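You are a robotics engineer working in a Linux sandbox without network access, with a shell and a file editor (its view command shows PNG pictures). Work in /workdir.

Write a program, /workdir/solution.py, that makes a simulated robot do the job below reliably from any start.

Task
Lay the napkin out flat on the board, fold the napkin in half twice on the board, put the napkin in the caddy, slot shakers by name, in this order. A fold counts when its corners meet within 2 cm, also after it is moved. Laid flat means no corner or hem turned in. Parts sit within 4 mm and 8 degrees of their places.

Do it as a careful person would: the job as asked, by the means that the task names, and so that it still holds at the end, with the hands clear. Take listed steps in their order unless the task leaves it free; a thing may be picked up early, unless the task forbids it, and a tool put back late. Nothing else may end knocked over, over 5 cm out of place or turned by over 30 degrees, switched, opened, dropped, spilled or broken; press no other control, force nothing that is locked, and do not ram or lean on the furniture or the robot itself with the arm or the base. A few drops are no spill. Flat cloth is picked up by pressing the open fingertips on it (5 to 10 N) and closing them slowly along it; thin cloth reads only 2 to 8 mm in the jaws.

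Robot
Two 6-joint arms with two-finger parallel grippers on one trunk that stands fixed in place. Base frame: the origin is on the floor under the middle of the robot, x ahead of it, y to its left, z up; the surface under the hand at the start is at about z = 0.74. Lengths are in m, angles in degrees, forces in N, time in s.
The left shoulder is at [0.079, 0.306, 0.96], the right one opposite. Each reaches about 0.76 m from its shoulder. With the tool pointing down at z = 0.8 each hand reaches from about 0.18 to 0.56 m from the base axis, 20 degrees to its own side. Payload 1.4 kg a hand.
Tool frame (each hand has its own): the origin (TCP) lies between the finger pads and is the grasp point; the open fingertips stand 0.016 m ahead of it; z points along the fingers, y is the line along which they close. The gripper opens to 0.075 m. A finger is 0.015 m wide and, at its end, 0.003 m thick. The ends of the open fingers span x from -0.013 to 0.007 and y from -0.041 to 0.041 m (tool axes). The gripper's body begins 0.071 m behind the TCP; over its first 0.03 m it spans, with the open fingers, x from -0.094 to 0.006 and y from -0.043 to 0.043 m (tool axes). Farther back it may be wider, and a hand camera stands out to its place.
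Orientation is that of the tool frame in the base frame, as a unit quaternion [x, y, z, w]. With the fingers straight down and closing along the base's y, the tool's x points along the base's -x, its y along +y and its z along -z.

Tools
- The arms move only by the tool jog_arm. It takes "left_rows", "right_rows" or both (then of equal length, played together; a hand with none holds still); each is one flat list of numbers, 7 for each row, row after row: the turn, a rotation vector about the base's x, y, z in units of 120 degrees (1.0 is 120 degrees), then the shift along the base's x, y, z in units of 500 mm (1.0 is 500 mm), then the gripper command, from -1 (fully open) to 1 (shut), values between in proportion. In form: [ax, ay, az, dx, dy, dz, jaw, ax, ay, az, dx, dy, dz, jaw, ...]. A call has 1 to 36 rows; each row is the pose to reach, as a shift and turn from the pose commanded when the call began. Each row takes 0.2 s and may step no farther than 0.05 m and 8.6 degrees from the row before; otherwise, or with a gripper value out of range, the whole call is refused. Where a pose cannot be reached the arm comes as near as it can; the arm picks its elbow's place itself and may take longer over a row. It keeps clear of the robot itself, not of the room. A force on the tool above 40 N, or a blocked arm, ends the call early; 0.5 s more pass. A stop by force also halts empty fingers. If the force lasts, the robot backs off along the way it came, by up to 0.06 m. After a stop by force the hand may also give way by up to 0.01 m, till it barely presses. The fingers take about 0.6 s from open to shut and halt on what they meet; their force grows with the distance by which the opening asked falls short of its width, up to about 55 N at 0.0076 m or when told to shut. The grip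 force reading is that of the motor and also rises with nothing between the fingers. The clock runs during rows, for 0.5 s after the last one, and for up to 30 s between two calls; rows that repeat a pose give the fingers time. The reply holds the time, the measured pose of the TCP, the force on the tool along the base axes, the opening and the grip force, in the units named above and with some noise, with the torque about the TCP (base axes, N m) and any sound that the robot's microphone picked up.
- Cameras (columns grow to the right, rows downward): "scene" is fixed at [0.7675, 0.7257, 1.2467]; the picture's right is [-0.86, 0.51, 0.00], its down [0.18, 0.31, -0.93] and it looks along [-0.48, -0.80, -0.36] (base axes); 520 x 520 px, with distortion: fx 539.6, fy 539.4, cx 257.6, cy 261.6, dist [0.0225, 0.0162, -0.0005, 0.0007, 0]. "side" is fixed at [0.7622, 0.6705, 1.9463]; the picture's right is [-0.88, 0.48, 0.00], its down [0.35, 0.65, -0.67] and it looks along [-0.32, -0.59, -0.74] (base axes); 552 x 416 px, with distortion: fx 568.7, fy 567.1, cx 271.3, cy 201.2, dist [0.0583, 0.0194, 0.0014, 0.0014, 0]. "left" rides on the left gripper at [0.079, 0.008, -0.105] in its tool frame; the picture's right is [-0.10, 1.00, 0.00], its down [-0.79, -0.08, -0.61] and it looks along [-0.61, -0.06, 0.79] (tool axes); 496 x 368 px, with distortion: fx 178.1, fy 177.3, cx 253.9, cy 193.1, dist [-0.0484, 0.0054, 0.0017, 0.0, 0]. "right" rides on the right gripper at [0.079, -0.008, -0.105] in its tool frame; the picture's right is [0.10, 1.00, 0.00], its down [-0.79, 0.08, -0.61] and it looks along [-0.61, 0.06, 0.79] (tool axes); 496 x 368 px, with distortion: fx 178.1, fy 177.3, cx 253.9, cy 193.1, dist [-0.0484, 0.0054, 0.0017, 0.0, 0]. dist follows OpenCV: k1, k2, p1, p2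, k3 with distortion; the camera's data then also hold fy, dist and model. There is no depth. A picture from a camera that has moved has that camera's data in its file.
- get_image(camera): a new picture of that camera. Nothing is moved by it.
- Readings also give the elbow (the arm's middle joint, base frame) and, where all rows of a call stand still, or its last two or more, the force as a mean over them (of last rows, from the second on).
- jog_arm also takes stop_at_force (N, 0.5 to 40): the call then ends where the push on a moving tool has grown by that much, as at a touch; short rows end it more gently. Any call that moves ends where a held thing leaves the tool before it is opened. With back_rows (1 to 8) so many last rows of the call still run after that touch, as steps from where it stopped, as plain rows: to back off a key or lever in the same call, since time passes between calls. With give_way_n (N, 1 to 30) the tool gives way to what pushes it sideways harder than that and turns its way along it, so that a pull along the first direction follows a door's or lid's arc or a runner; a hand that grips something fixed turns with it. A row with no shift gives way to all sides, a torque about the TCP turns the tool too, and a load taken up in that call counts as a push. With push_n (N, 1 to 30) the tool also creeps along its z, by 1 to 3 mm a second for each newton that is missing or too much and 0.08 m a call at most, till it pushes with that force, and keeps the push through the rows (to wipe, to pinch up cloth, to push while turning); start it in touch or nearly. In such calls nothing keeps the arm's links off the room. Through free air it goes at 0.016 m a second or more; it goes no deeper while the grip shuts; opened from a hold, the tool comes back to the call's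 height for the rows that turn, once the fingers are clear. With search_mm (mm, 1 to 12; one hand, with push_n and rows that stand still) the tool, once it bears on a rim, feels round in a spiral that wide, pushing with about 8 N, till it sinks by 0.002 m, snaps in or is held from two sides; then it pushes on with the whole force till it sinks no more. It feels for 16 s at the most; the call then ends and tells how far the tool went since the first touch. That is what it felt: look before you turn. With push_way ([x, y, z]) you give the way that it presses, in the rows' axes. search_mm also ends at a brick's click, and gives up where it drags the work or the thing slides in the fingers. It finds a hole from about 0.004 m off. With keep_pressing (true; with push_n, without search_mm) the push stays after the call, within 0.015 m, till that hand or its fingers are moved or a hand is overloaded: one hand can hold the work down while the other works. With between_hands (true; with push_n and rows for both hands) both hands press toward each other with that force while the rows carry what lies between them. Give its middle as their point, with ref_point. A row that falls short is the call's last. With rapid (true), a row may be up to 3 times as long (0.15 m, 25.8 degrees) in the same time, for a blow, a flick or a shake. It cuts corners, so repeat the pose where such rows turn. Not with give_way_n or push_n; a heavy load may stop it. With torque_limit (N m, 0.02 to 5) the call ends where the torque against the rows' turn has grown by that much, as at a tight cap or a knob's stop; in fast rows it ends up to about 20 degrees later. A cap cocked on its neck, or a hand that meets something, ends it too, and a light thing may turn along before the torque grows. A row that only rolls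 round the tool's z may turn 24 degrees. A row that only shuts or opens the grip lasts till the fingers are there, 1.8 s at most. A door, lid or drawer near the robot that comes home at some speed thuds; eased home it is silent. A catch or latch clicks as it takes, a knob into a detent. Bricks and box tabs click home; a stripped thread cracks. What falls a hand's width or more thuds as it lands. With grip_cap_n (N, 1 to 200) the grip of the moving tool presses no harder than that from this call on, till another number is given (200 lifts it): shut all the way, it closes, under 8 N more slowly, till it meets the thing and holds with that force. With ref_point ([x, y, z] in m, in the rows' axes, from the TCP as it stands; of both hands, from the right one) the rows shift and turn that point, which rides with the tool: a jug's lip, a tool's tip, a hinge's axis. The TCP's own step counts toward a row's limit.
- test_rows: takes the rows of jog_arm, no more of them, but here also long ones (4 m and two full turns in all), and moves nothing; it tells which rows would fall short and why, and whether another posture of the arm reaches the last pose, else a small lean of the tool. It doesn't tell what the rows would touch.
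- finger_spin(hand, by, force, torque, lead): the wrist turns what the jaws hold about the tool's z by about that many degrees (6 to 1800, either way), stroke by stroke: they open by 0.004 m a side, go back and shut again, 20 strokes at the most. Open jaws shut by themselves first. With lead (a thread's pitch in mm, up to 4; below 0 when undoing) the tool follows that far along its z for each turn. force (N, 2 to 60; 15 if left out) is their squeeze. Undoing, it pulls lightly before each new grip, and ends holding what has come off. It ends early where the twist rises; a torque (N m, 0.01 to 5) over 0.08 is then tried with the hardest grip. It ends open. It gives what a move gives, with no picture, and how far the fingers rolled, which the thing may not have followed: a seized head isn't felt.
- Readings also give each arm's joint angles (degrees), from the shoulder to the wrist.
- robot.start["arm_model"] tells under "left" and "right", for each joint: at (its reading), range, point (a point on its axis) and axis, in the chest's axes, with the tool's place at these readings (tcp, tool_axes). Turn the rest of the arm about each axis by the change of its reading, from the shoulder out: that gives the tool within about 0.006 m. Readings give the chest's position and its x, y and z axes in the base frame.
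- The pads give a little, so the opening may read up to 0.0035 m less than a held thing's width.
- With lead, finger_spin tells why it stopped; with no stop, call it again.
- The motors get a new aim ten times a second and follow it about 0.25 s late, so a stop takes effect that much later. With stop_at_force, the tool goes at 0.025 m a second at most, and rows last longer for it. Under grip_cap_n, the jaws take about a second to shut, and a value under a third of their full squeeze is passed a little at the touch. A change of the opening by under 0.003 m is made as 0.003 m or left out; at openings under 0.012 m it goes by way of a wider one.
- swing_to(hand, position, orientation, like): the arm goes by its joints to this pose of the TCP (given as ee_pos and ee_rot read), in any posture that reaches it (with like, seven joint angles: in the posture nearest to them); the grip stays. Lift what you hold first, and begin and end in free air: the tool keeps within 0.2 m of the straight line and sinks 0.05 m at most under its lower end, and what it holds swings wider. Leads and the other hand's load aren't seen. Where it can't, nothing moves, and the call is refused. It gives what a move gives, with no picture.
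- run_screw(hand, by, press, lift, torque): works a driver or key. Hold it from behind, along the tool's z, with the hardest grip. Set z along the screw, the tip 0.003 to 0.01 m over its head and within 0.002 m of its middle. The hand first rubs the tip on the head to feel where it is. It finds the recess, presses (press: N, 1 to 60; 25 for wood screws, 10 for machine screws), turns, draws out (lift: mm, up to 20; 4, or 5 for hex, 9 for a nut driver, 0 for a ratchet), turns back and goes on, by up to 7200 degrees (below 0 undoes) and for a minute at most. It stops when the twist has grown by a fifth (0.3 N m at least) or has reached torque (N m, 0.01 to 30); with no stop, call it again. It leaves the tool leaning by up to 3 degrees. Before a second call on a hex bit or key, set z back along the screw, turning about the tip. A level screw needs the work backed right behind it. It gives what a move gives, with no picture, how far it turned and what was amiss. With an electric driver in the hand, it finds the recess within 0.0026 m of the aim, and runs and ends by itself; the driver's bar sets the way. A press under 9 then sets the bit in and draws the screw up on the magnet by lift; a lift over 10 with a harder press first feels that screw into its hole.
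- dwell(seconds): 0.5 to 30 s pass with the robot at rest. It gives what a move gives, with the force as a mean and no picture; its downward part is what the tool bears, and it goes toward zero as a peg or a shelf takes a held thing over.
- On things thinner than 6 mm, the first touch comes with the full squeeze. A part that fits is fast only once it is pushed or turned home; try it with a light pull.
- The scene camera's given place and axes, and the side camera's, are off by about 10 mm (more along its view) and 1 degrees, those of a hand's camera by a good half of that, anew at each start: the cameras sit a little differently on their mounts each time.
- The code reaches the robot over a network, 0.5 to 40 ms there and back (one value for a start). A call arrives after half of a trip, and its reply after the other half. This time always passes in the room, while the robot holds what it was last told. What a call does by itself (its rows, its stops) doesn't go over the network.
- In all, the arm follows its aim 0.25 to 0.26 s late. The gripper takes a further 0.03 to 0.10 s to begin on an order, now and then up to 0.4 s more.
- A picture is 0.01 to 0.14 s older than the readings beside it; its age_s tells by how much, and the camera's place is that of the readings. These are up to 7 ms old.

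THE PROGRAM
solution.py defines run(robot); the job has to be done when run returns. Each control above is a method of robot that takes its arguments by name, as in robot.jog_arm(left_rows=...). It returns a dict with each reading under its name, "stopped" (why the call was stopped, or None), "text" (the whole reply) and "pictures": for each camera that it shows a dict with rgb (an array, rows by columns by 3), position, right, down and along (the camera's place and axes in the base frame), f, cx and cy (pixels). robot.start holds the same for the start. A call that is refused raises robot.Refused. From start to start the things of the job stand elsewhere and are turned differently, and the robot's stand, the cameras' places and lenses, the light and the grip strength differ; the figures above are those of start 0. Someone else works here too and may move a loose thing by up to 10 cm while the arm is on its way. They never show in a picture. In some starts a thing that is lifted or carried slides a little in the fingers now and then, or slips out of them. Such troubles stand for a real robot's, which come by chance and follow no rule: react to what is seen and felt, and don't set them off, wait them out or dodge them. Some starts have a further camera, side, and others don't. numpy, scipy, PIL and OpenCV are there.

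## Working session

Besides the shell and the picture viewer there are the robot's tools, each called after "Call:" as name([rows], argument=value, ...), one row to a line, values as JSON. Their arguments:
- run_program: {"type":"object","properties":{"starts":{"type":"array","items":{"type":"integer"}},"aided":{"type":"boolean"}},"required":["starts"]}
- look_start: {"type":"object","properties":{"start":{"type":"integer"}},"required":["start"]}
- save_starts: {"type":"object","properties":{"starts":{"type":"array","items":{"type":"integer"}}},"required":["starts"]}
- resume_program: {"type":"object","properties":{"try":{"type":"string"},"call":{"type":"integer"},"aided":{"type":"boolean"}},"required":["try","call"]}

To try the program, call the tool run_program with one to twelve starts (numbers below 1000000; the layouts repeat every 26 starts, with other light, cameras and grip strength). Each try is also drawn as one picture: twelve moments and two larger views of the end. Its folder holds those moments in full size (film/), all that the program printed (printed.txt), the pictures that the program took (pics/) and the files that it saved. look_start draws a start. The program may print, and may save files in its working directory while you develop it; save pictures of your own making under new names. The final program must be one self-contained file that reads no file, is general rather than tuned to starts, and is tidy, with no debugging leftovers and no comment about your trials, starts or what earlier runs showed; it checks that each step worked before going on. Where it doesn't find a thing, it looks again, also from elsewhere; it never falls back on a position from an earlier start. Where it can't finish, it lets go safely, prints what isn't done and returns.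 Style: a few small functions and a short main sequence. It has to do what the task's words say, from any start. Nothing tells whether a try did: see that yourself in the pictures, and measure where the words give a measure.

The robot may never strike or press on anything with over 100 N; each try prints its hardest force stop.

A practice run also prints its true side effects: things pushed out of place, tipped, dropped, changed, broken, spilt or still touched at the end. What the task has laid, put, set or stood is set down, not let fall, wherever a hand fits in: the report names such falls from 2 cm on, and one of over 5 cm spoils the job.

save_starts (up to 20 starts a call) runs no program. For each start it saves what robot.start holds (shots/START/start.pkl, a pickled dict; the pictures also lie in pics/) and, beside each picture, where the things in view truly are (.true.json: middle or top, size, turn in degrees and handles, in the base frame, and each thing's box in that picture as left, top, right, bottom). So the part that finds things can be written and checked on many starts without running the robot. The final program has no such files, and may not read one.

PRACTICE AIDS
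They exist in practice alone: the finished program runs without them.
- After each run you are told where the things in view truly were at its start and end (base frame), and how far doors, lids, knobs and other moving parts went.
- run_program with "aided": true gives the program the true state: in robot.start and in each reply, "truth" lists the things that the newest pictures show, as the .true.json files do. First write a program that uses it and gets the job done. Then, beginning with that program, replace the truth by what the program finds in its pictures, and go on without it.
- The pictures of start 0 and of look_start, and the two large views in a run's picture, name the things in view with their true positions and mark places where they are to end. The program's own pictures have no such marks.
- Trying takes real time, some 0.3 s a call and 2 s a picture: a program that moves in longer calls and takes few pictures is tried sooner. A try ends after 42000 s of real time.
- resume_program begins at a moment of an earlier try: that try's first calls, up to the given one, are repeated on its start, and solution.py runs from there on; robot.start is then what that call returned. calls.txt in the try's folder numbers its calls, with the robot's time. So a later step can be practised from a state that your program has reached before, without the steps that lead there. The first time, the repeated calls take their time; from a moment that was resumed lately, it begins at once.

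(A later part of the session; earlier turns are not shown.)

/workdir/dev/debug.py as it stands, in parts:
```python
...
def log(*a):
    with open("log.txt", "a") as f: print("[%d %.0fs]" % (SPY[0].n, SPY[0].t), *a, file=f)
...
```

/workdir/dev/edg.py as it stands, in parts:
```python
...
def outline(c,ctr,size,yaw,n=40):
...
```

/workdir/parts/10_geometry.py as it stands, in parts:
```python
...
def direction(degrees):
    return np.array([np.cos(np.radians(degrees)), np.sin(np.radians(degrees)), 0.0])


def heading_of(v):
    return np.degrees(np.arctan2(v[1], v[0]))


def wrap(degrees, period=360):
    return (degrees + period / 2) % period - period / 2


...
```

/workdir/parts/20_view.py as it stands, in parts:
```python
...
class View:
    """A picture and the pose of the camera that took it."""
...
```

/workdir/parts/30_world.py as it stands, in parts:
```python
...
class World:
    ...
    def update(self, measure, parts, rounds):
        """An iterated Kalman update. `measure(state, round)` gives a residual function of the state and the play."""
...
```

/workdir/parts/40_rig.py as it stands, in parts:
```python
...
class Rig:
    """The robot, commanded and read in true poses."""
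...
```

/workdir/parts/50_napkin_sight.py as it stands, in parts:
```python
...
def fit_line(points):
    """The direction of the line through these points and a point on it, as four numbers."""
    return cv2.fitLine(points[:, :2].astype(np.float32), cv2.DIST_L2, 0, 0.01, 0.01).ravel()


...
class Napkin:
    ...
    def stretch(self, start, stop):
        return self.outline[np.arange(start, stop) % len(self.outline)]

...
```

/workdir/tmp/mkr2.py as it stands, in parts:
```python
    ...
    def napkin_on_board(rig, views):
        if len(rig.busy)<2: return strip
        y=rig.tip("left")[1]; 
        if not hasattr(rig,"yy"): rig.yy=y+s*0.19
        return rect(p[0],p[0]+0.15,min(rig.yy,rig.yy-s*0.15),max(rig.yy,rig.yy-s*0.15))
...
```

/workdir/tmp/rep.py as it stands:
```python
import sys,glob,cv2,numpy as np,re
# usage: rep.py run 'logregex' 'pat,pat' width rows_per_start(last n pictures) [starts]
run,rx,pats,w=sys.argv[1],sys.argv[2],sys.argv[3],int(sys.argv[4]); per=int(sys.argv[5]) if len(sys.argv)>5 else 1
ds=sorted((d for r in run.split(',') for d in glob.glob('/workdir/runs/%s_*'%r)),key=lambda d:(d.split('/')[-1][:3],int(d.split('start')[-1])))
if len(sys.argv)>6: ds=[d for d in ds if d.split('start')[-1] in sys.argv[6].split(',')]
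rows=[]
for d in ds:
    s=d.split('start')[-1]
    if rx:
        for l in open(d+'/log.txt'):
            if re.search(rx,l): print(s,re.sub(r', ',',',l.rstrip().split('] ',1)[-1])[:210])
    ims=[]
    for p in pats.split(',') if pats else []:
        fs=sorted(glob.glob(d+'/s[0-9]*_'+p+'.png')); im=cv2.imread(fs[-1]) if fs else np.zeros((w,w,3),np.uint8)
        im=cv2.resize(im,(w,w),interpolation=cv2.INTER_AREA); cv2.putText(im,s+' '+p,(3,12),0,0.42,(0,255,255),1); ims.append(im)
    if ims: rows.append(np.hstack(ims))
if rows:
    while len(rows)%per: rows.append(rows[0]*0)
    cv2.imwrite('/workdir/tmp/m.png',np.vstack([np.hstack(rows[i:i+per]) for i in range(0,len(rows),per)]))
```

```bash
cd /workdir; cat > tmp/t4.py <<'E'
import sys,glob,re,numpy as np,ast
# page flips: everything mirrored to s=+1; held corners (lower, upper layer) relative to the near tip, and to the lower bottom corner
f=lambda v:'(%s)'%','.join(map(str,v))
for d in sorted(glob.glob('/workdir/runs/%s_*'%sys.argv[1]),key=lambda d:(int(d.split('start')[-1])%26,d)):
    L=open(d+'/log.txt').read().split('\n'); st=int(d.split('start')[-1]); V=[l.split(' V ')[1] for l in L if ' V ' in l]
    S=[int(l.split()[-1]) for l in L if '] side ' in l]; s=S[0] if S else (1 if st%26 in (2,9,14,19,5) else -1)
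    M=np.array([1,s,1]); held,stay=([0,3],[1,2]) if s>0 else ([1,2],[0,3]); out=[]
    for l in L:
        m=re.search(r'[=#](\w+) (\[\[.*?\]\])(?: tips (\[\[.*?\]\]))?',l)
        if not m or not re.fullmatch(sys.argv[2],m.group(1)): continue
        t=m.group(1); C=np.array(ast.literal_eval(m.group(2)))*M
        if t in('strip','again'): out.append('%s A%s B%s top%s'%(t,f(C[held[1]]-C[held[0]]),f(C[stay[1]]-C[stay[0]]),l.split()[-1]))
        elif m.group(3):
            tip=np.array(ast.literal_eval(m.group(3)))[0 if s>0 else 1]*M
            out.append('%s %s%s'%(t,f(C[held[0]]-tip),f(C[held[1]]-tip))+(' tip%s'%f(tip-C[stay[0]]) if t in('downA',) else ''))
        else: o=C[stay[0]]*[1,1,0]; out.append('%s B%s A%s%s S%d'%(t,f(C[stay[1]]-o),f(C[held[0]]-o),f(C[held[1]]-o),max(np.linalg.norm(a-b) for a in C for b in C)))
    print(st,re.sub(r"[' ]","",V[0]),'gaps',' '.join('/'.join(re.findall(r'\], 0\.(\d+)\)',l)) for l in L if '] pick' in l),'STOP'*any('STOPPED' in l for l in L)); print('   ',' | '.join(out))
E
python3 tmp/t4.py 115 'strip|again|heldE|top2|downA|opened|square'; python3 tmp/rep.py 115 '' 'top2,pdownA,square' 170 3
```

```text
3044 {A:(push,0.023),low:1} gaps 0015/0018 0022 0026 
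    strip A(5,30,12) B(1,-6,6) top19 | heldE (-13,-27,-6)(-3,6,-3) | top2 (-3,-40,-45)(-6,3,-3) | downA (16,-75,6)(-5,-4,0) tip(59,8,15) | opened (12,-74,4)(-11,3,-2) | square B(2,-3,6) A(72,-67,21)(49,4,11) S100
3070 {A:(push,0.03),low:1} gaps 0017/0017 0019 0019 
    strip A(12,6,9) B(0,-8,1) top15 | heldE (3,-2,-4)(2,-5,11) | top2 (3,-4,-3)(3,6,10) | downA (4,-1,-4)(6,10,6) tip(17,-23,15) | opened (1,-8,10)(-8,-1,9) | square B(-1,-8,1) A(12,-100,6)(12,-18,26) S100
3096 {A:(push,0.038),low:1,E:0.035} gaps 0017/0017 0021 0023 
    strip A(5,9,1) B(-3,-10,7) top15 | heldE (1,-1,-3)(-9,-6,-9) | top2 (3,-3,-1)(-1,-20,-1) | downA (2,0,-2)(-3,-17,1) tip(75,5,17) | opened (-3,12,7)(-12,-7,12) | square B(1,-11,8) A(66,27,14)(53,18,26) S75
3122 {A:(pleat,0.035),low:1,lean:45,z:0.028} gaps 0018/002 0018 0025 STOP
    strip A(8,6,11) B(-5,-8,11) top15 | heldE (-6,-7,-3)(-6,5,14) | top2 (-6,-10,-2)(-9,5,12) | downA (6,-1,6)(-7,13,9) tip(13,-29,26) | opened (15,4,-4)(-11,12,-3) | square B(-5,-3,2) A(31,-22,20)(2,-17,25) S44
2378 {A:(push,0.026),low:1,lean:45} gaps 0016/0019 0019 0022 
    strip A(-2,4,2) B(9,-9,1) top15 | heldE (-3,2,2)(-9,6,12) | top2 (-1,1,3)(-10,1,12) | downA (1,4,1)(-8,8,9) tip(30,-16,16) | opened (-16,5,-7)(-25,12,2) | square B(3,-10,2) A(15,-12,7)(3,-2,7) S20
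2404 {A:(push,0.038),low:1} gaps 0016/0021 0023 0025 
    strip A(-8,7,1) B(4,-12,1) top15 | heldE (2,-2,7)(-2,4,-3) | top2 (4,6,6)(-2,-4,0) | downA (6,6,2)(-2,-3,-2) tip(33,-33,20) | opened (-2,10,2)(-13,-1,13) | square B(4,-7,1) A(27,-21,13)(3,-22,22) S36
2430 {A:(hem,0.024),E:0.022} gaps 0016/0018 0018 0018 
    strip A(-7,13,5) B(4,-7,1) top15 | heldE (-9,2,2)(-19,10,4) | top2 (-9,3,2)(-19,10,3) | downA (-10,3,1)(-16,14,0) tip(8,-27,18) | opened (-16,0,6)(-19,21,-6) | square B(1,-3,2) A(-7,-26,24)(-10,-5,13) S35
2456 {A:(push,0.019),low:1,lean:15} gaps 0015/0022 002 0022 
    strip A(-9,7,1) B(4,-9,1) top15 | heldE (0,3,3)(-7,9,7) | top2 (0,3,3)(-9,-2,8) | downA (4,4,2)(-4,0,10) tip(13,-14,17) | opened (13,4,9)(-17,1,17) | square B(4,-13,1) A(17,-7,32)(-5,-5,34) S36
2405 {A:(push,0.023),low:1,E:0.022} gaps 0/0021 0/0021 0013/0021 
    
2431 {A:(push,0.03)} gaps 0019/0022 0022 0015 
    strip A(4,5,1) B(-2,-15,0) top14 | heldE (-7,6,3)(-10,7,11) | top2 (-7,-2,5)(-12,0,12) | downA (-5,1,6)(-9,3,13) tip(27,-15,16) | opened (-15,4,2)(-20,11,7) | square B(-4,-17,1) A(7,-10,6)(-1,-3,1) S17
2457 {A:(hem,0.02),low:1} gaps 0019/0015 0023 0023 
    strip A(-3,4,0) B(4,-8,1) top16 | heldE (-8,4,0)(-19,6,3) | top2 (-8,4,-2)(-19,6,1) | downA (-9,2,2)(-20,5,5) tip(19,-25,15) | opened (-11,-10,2)(-19,17,1) | square B(-5,-13,1) A(8,-41,18)(-3,-26,18) S45
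2483 {A:(pleat,0.035),lean:45,z:0.028,E:0.022} gaps 0018/0016 0022 0 0022 0021 STOP
    strip A(-3,1,0) B(-2,-11,0) top14 | again A(-5,2,5) B(-5,-13,1) top22 | heldE (-9,-4,7)(-14,-10,3) | top2 (3,-2,12)(9,-10,15)
```

View /workdir/tmp/m.png

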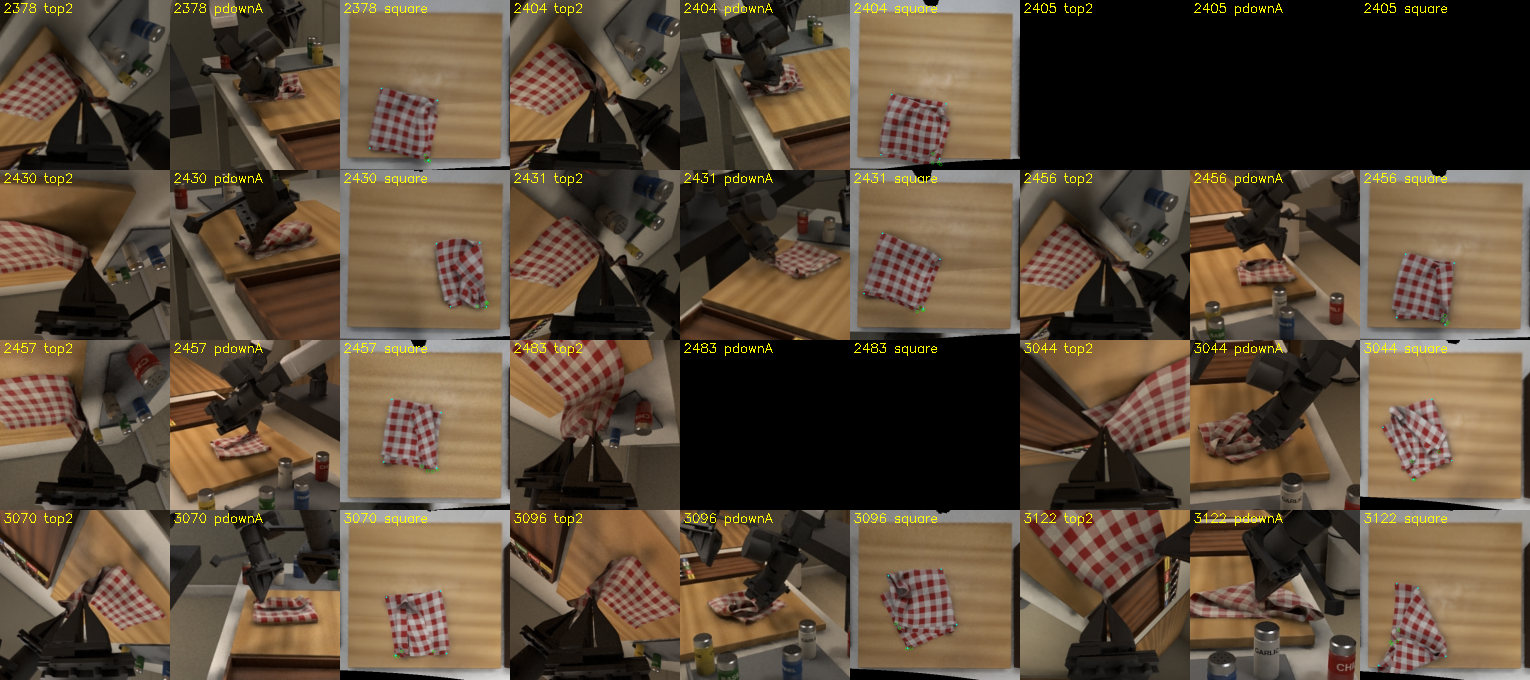

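```bash
cd /workdir; for s in 3096 3044 2378 2431; do echo == $s; grep -E '=strip|#heldA|#heldE|#top2|#mid|#low|#downA|lower|span' runs/115_start$s/log.txt | cut -d' ' -f3- | sed 's/, /,/g; s/pairs.*//' | cut -c1-135; done; grep -h STOP runs/115*/log.txt | cut -c1-200;  python3 tmp/rep.py 115 '' 'pheldE,ptop2,pmid,plow,pfreeE,popened,square' 215 1 3096,3070,2378,2431
```

```text
== 3096
=strip [[-137,-152,1],[-114,161,1],[-117,151,8],[-132,-143,2]] 
#heldA [[-109,-134,2],[-116,152,1],[-119,142,8],[-122,-138,0]] tips [[-106,-133,5],[-237,-595,207]] [0.0021,0.0447]
#heldE [[-102,-133,6],[-116,145,1],[-119,135,8],[-112,-138,0]] tips [[-103,-132,9],[-12,-137,7]] [0.0021,0.0023]
span [95,3]
#top2 [[-101,-86,112],[-137,96,1],[-139,86,8],[-105,-103,112]] tips [[-104,-83,113],[-15,-92,107]] [0.0019,0.0023]
#mid [[-60,44,67],[-139,76,1],[-138,65,8],[-63,27,67]] tips [[-63,43,69],[26,33,68]] [0.0019,0.0023]
lower [-87,104,0] [-49,-28,0]
#low [[-59,79,22],[-139,74,1],[-138,63,8],[-63,62,21]] tips [[-62,79,23],[30,77,26]] [0.0019,0.0023]
#downA [[-62,79,16],[-139,74,1],[-138,63,8],[-67,62,19]] tips [[-64,79,18],[51,-24,118]] [0.0019,0.0304]
== 3044
=strip [[-102,-200,1],[-136,116,1],[-135,110,7],[-97,-170,13]] 
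#heldA [[-99,-207,1],[-141,101,1],[-140,95,6],[-94,-175,3]] tips [[-89,-179,4],[-239,-597,207]] [0.0022,0.0449]
#heldE [[-101,-202,1],[-139,97,1],[-138,92,6],[-91,-169,4]] tips [[-88,-175,7],[23,-170,6]] [0.0022,0.0026]
span [113,0]
#top2 [[-94,-216,-2],[-139,98,1],[-138,92,6],[-97,-173,40]] tips [[-91,-176,43],[15,-168,54]] [0.0022,0.0024]
#mid [[-64,-20,19],[-143,86,1],[-141,81,6],[-78,51,70]] tips [[-75,53,70],[29,55,61]] [0.0022,0.0024]
lower [-100,105,0] [-41,-19,0]
#low [[-61,22,29],[-143,84,1],[-140,79,6],[-80,89,24]] tips [[-76,92,25],[28,102,19]] [0.0022,0.0024]
#downA [[-68,16,22],[-143,83,1],[-141,79,5],[-89,87,16]] tips [[-84,91,16],[61,7,118]] [0.0022,0.0297]
== 2378
=strip [[-153,-171,1],[-150,146,1],[-152,142,3],[-144,-162,2]] 
#heldA [[-152,-166,1],[-134,128,10],[-135,127,22],[-146,-155,2]] tips [[-251,726,207],[-134,128,7]] [0.0384,0.0019]
#heldE [[-152,-164,1],[-132,126,17],[-138,122,27],[-147,-154,2]] tips [[-27,140,6],[-129,128,15]] [0.0022,0.0019]
span [106,-13]
#top2 [[-196,-11,1],[-138,174,117],[-147,174,126],[-188,-2,2]] tips [[-36,185,107],[-137,175,114]] [0.0022,0.0019]
#mid [[-196,-10,1],[-165,49,72],[-174,48,82],[-188,-2,2]] tips [[-61,49,66],[-164,49,70]] [0.0022,0.0019]
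lower [-184,-8,0] [1,-5,0]
#low [[-196,-11,1],[-163,3,25],[-171,3,35],[-188,-2,2]] tips [[-60,6,21],[-163,4,23]] [0.0022,0.0019]
#downA [[-197,-11,1],[-166,1,18],[-175,-3,26],[-193,1,3]] tips [[-33,104,118],[-167,5,17]] [0.0298,0.0019]
== 2431
=strip [[-109,-137,1],[-99,184,1],[-95,179,2],[-111,-122,1]] 
#heldA [[-111,-130,1],[-80,159,16],[-78,160,24],[-114,-114,1]] tips [[-167,779,209],[-76,161,9]] [0.0385,0.0022]
#heldE [[-115,-124,1],[-76,157,18],[-79,156,26],[-117,-107,1]] tips [[48,153,11],[-69,163,15]] [0.0015,0.0022]
span [127,7]
#top2 [[-140,26,1],[-84,215,117],[-89,213,124],[-139,42,1]] tips [[32,226,87],[-77,213,112]] [0.0015,0.0022]
#mid [[-140,26,1],[-116,87,74],[-121,86,80],[-139,42,1]] tips [[7,79,68],[-109,87,70]] [0.0015,0.0022]
lower [-136,28,0] [-1,-2,0]
#low [[-141,28,1],[-117,43,28],[-122,41,35],[-142,46,2]] tips [[10,39,19],[-112,42,23]] [0.0015,0.0022]
#downA [[-142,29,1],[-120,43,23],[-124,41,30],[-146,46,2]] tips [[46,134,116],[-115,44,17]] [0.03,0.0022]
[236 310s] STOPPED stopped in row 5 (left hand): the force on the tool passed its limit at 40 N (the readings are from after the stop) (hand on the other arm); the commanded pose is now the measured o
[122 177s] STOPPED stopped in row 13 (right hand): the held thing left the tool; the commanded pose is now the measured one
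```

View /workdir/tmp/m.png

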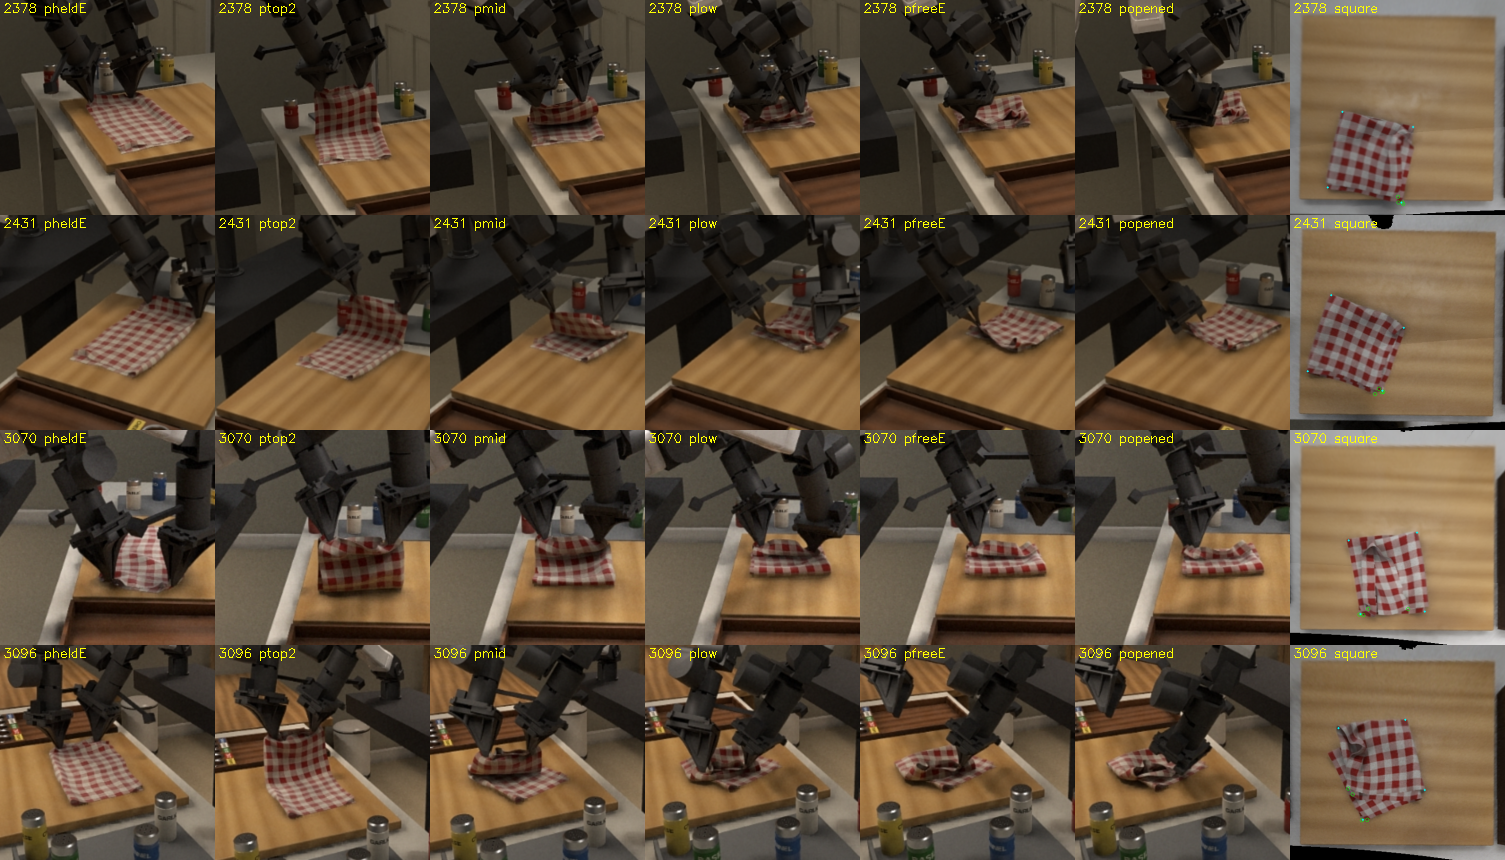

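```bash
cd /workdir; cat > tmp/ev2.py <<'E'
import glob,pickle,sys
for f in sorted(glob.glob('/workdir/parts/*.py')): exec(open(f).read())
def load(f,st):
    d=pickle.load(open(f,'rb')); R=type('R',(),{})(); R.start=pickle.load(open('/workdir/shots/%d/start.pkl'%(st%26),'rb')); rig=Rig(R); rig.world.state=d['state']; V=[]
    for w in d['views']:
        v=View.__new__(View); v.__dict__.update(w,rgb=w['rgb'].astype(np.float32),free=w['free'].astype(np.float32)); V.append(v)
    return rig,V,d['C']
def end_frame(napkin, side, yaw):
    k = np.argmax(napkin.outline @ direction(yaw + 135 * side))
    hem = napkin.stretch(k - 100, k - 15) if napkin.outline[k - 50] @ direction(yaw) > napkin.outline[(k + 50) % len(napkin.outline)] @ direction(yaw) else napkin.stretch(k + 15, k + 100)
    return napkin.outline[k], wrap(heading_of(fit_line(hem)), 180)
if __name__=='__main__':
  for d in sorted(glob.glob('/workdir/runs/115_*')):
    st=int(d.split('start')[-1]); s=1 if st%26==2 else -1; out=[]
    for f in sorted(glob.glob(d+'/k*_fold2.pkl'))[1:]:
        rig,V,C=load(f,st); c=C[1] if s>0 else C[0]
        if len(V)==2: V=[V[0 if s>0 else 1]]
        n=napkin_on_board(rig,V)
        if n is None: out.append('none'); continue
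        p,y=end_frame(n,s,0); out.append('%s %d'%(((p-c)[:2]*1000*[1,s]).round().astype(int).tolist(),y*s))
    print(st,out)
E
python3 tmp/ev2.py; grep -E 'rock|pick|@first|@draw' runs/115_start2405/log.txt | tail -12 | cut -c1-200; grep -E 'rock|pick' runs/115_start2430/log.txt runs/115_start2378/log.txt | head -8 | cut -c1-200
```

```text
2378 ['[13, 1] 7', '[13, 2] 8']
2404 ['[10, -8] 9', '[11, -7] 4']
2405 []
2430 ['[53, -43] 14', '[2, -2] -6']
2431 ['[4, -1] 4', '[3, 1] 3']
2456 ['[0, -1] 1', '[-1, 0] 0']
2457 ['[4, -2] -4', '[5, -2] 0']
2483 []
3044 ['[20, -133] 30', '[3, 1] 24']
3070 ['[-1, -2] 4', '[-2, -1] 6']
3096 ['[0, -1] 5', '[3, 1] 24']
3122 ['[-15, -161] -25', '[-54, -4] -23']
[138 174s] @first_ z[1 1 1 4] open 0.95 err [3 3 3 1] A0.93 [306 297 303 316] b[  2   4 -10   4]
[149 188s] @draw_c z[1 1 1 3] open 0.97 err [3 4 2 1] A0.95 [310 309 308 316] b[ 1  4 -3  4]
[161 202s] @draw_c z[1 1 1 3] open 0.98 err [3 4 2 1] A0.95 [313 306 310 317] b[ 2  5 -3  5]
[174 216s] @draw_c z[1 1 1 1] open 0.98 err [3 4 4 1] A0.96 [311 309 312 315] b[2 5 0 4]
[191 237s] rock [[6, 0, -5, -8, 4, -2, 1], [-26, -31, 19, 17, -13, -22, -1], [6, 9, 10, 11, 9, 9, 10], [11, 11, 10, 11, 12, 12, 12]]
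[191 237s] pick False [('l', 't0', [-4, 0], 0.0), ('r', 't0', [-1, 0], 0.0021)]
[197 246s] @first_ z[1 1 1 2] open 0.96 err [3 3 4 2] A0.94 [302 297 311 317] b[ 3  2 -3  4]
[210 261s] @draw_c z[1 1 1 2] open 0.97 err [2 3 4 2] A0.95 [307 305 310 317] b[ 2  3 -1  5]
[223 276s] @draw_c z[1 1 1 2] open 0.99 err [3 4 4 2] A0.95 [312 303 311 316] b[2 4 0 5]
[235 290s] @draw_c z[1 1 1 1] open 0.99 err [2 3 3 2] A0.96 [311 310 313 314] b[2 4 2 4]
[249 308s] rock [[-1, 4, -2, 1], [-28, -31, 16, 5], [7, 9, 9, 10], [10, 9, 9, 12]]
[249 308s] pick True [('l', 't0', [-5, 1], 0.0013), ('r', 't0', [-2, 2], 0.0021)]
runs/115_start2430/log.txt:[124 171s] rock [[10, 16, -20, -10, 2], [-24, -10, 17, 6, 0], [6, 7, 10, 10, 9], [10, 10, 11, 13, 11]]
runs/115_start2430/log.txt:[124 171s] pick True [('l', 't0', [-5, 1], 0.0016), ('r', 't0', [-4, 3], 0.0018)]
runs/115_start2430/log.txt:[152 209s] rock [[3], [7]]
runs/115_start2430/log.txt:[152 209s] pick True [('r', 't3', [-2, 5], 0.0018)]
runs/115_start2430/log.txt:[169 229s] rock [[-5, -4], [6, 7]]
runs/115_start2430/log.txt:[169 229s] pick True [('l', 't24', [8, -5], 0.0018)]
runs/115_start2378/log.txt:[83 116s] rock [[11, 10, -14, -20, 16, 14, -19], [-22, -19, 29, 22, -3, -4, -1], [7, 8, 10, 11, 8, 10, 11], [9, 11, 11, 11, 10, 11, 11]]
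runs/115_start2378/log.txt:[83 116s] pick True [('l', 't0', [-1, 0], 0.0016), ('r', 't0', [-2, 1], 0.0019)]
```

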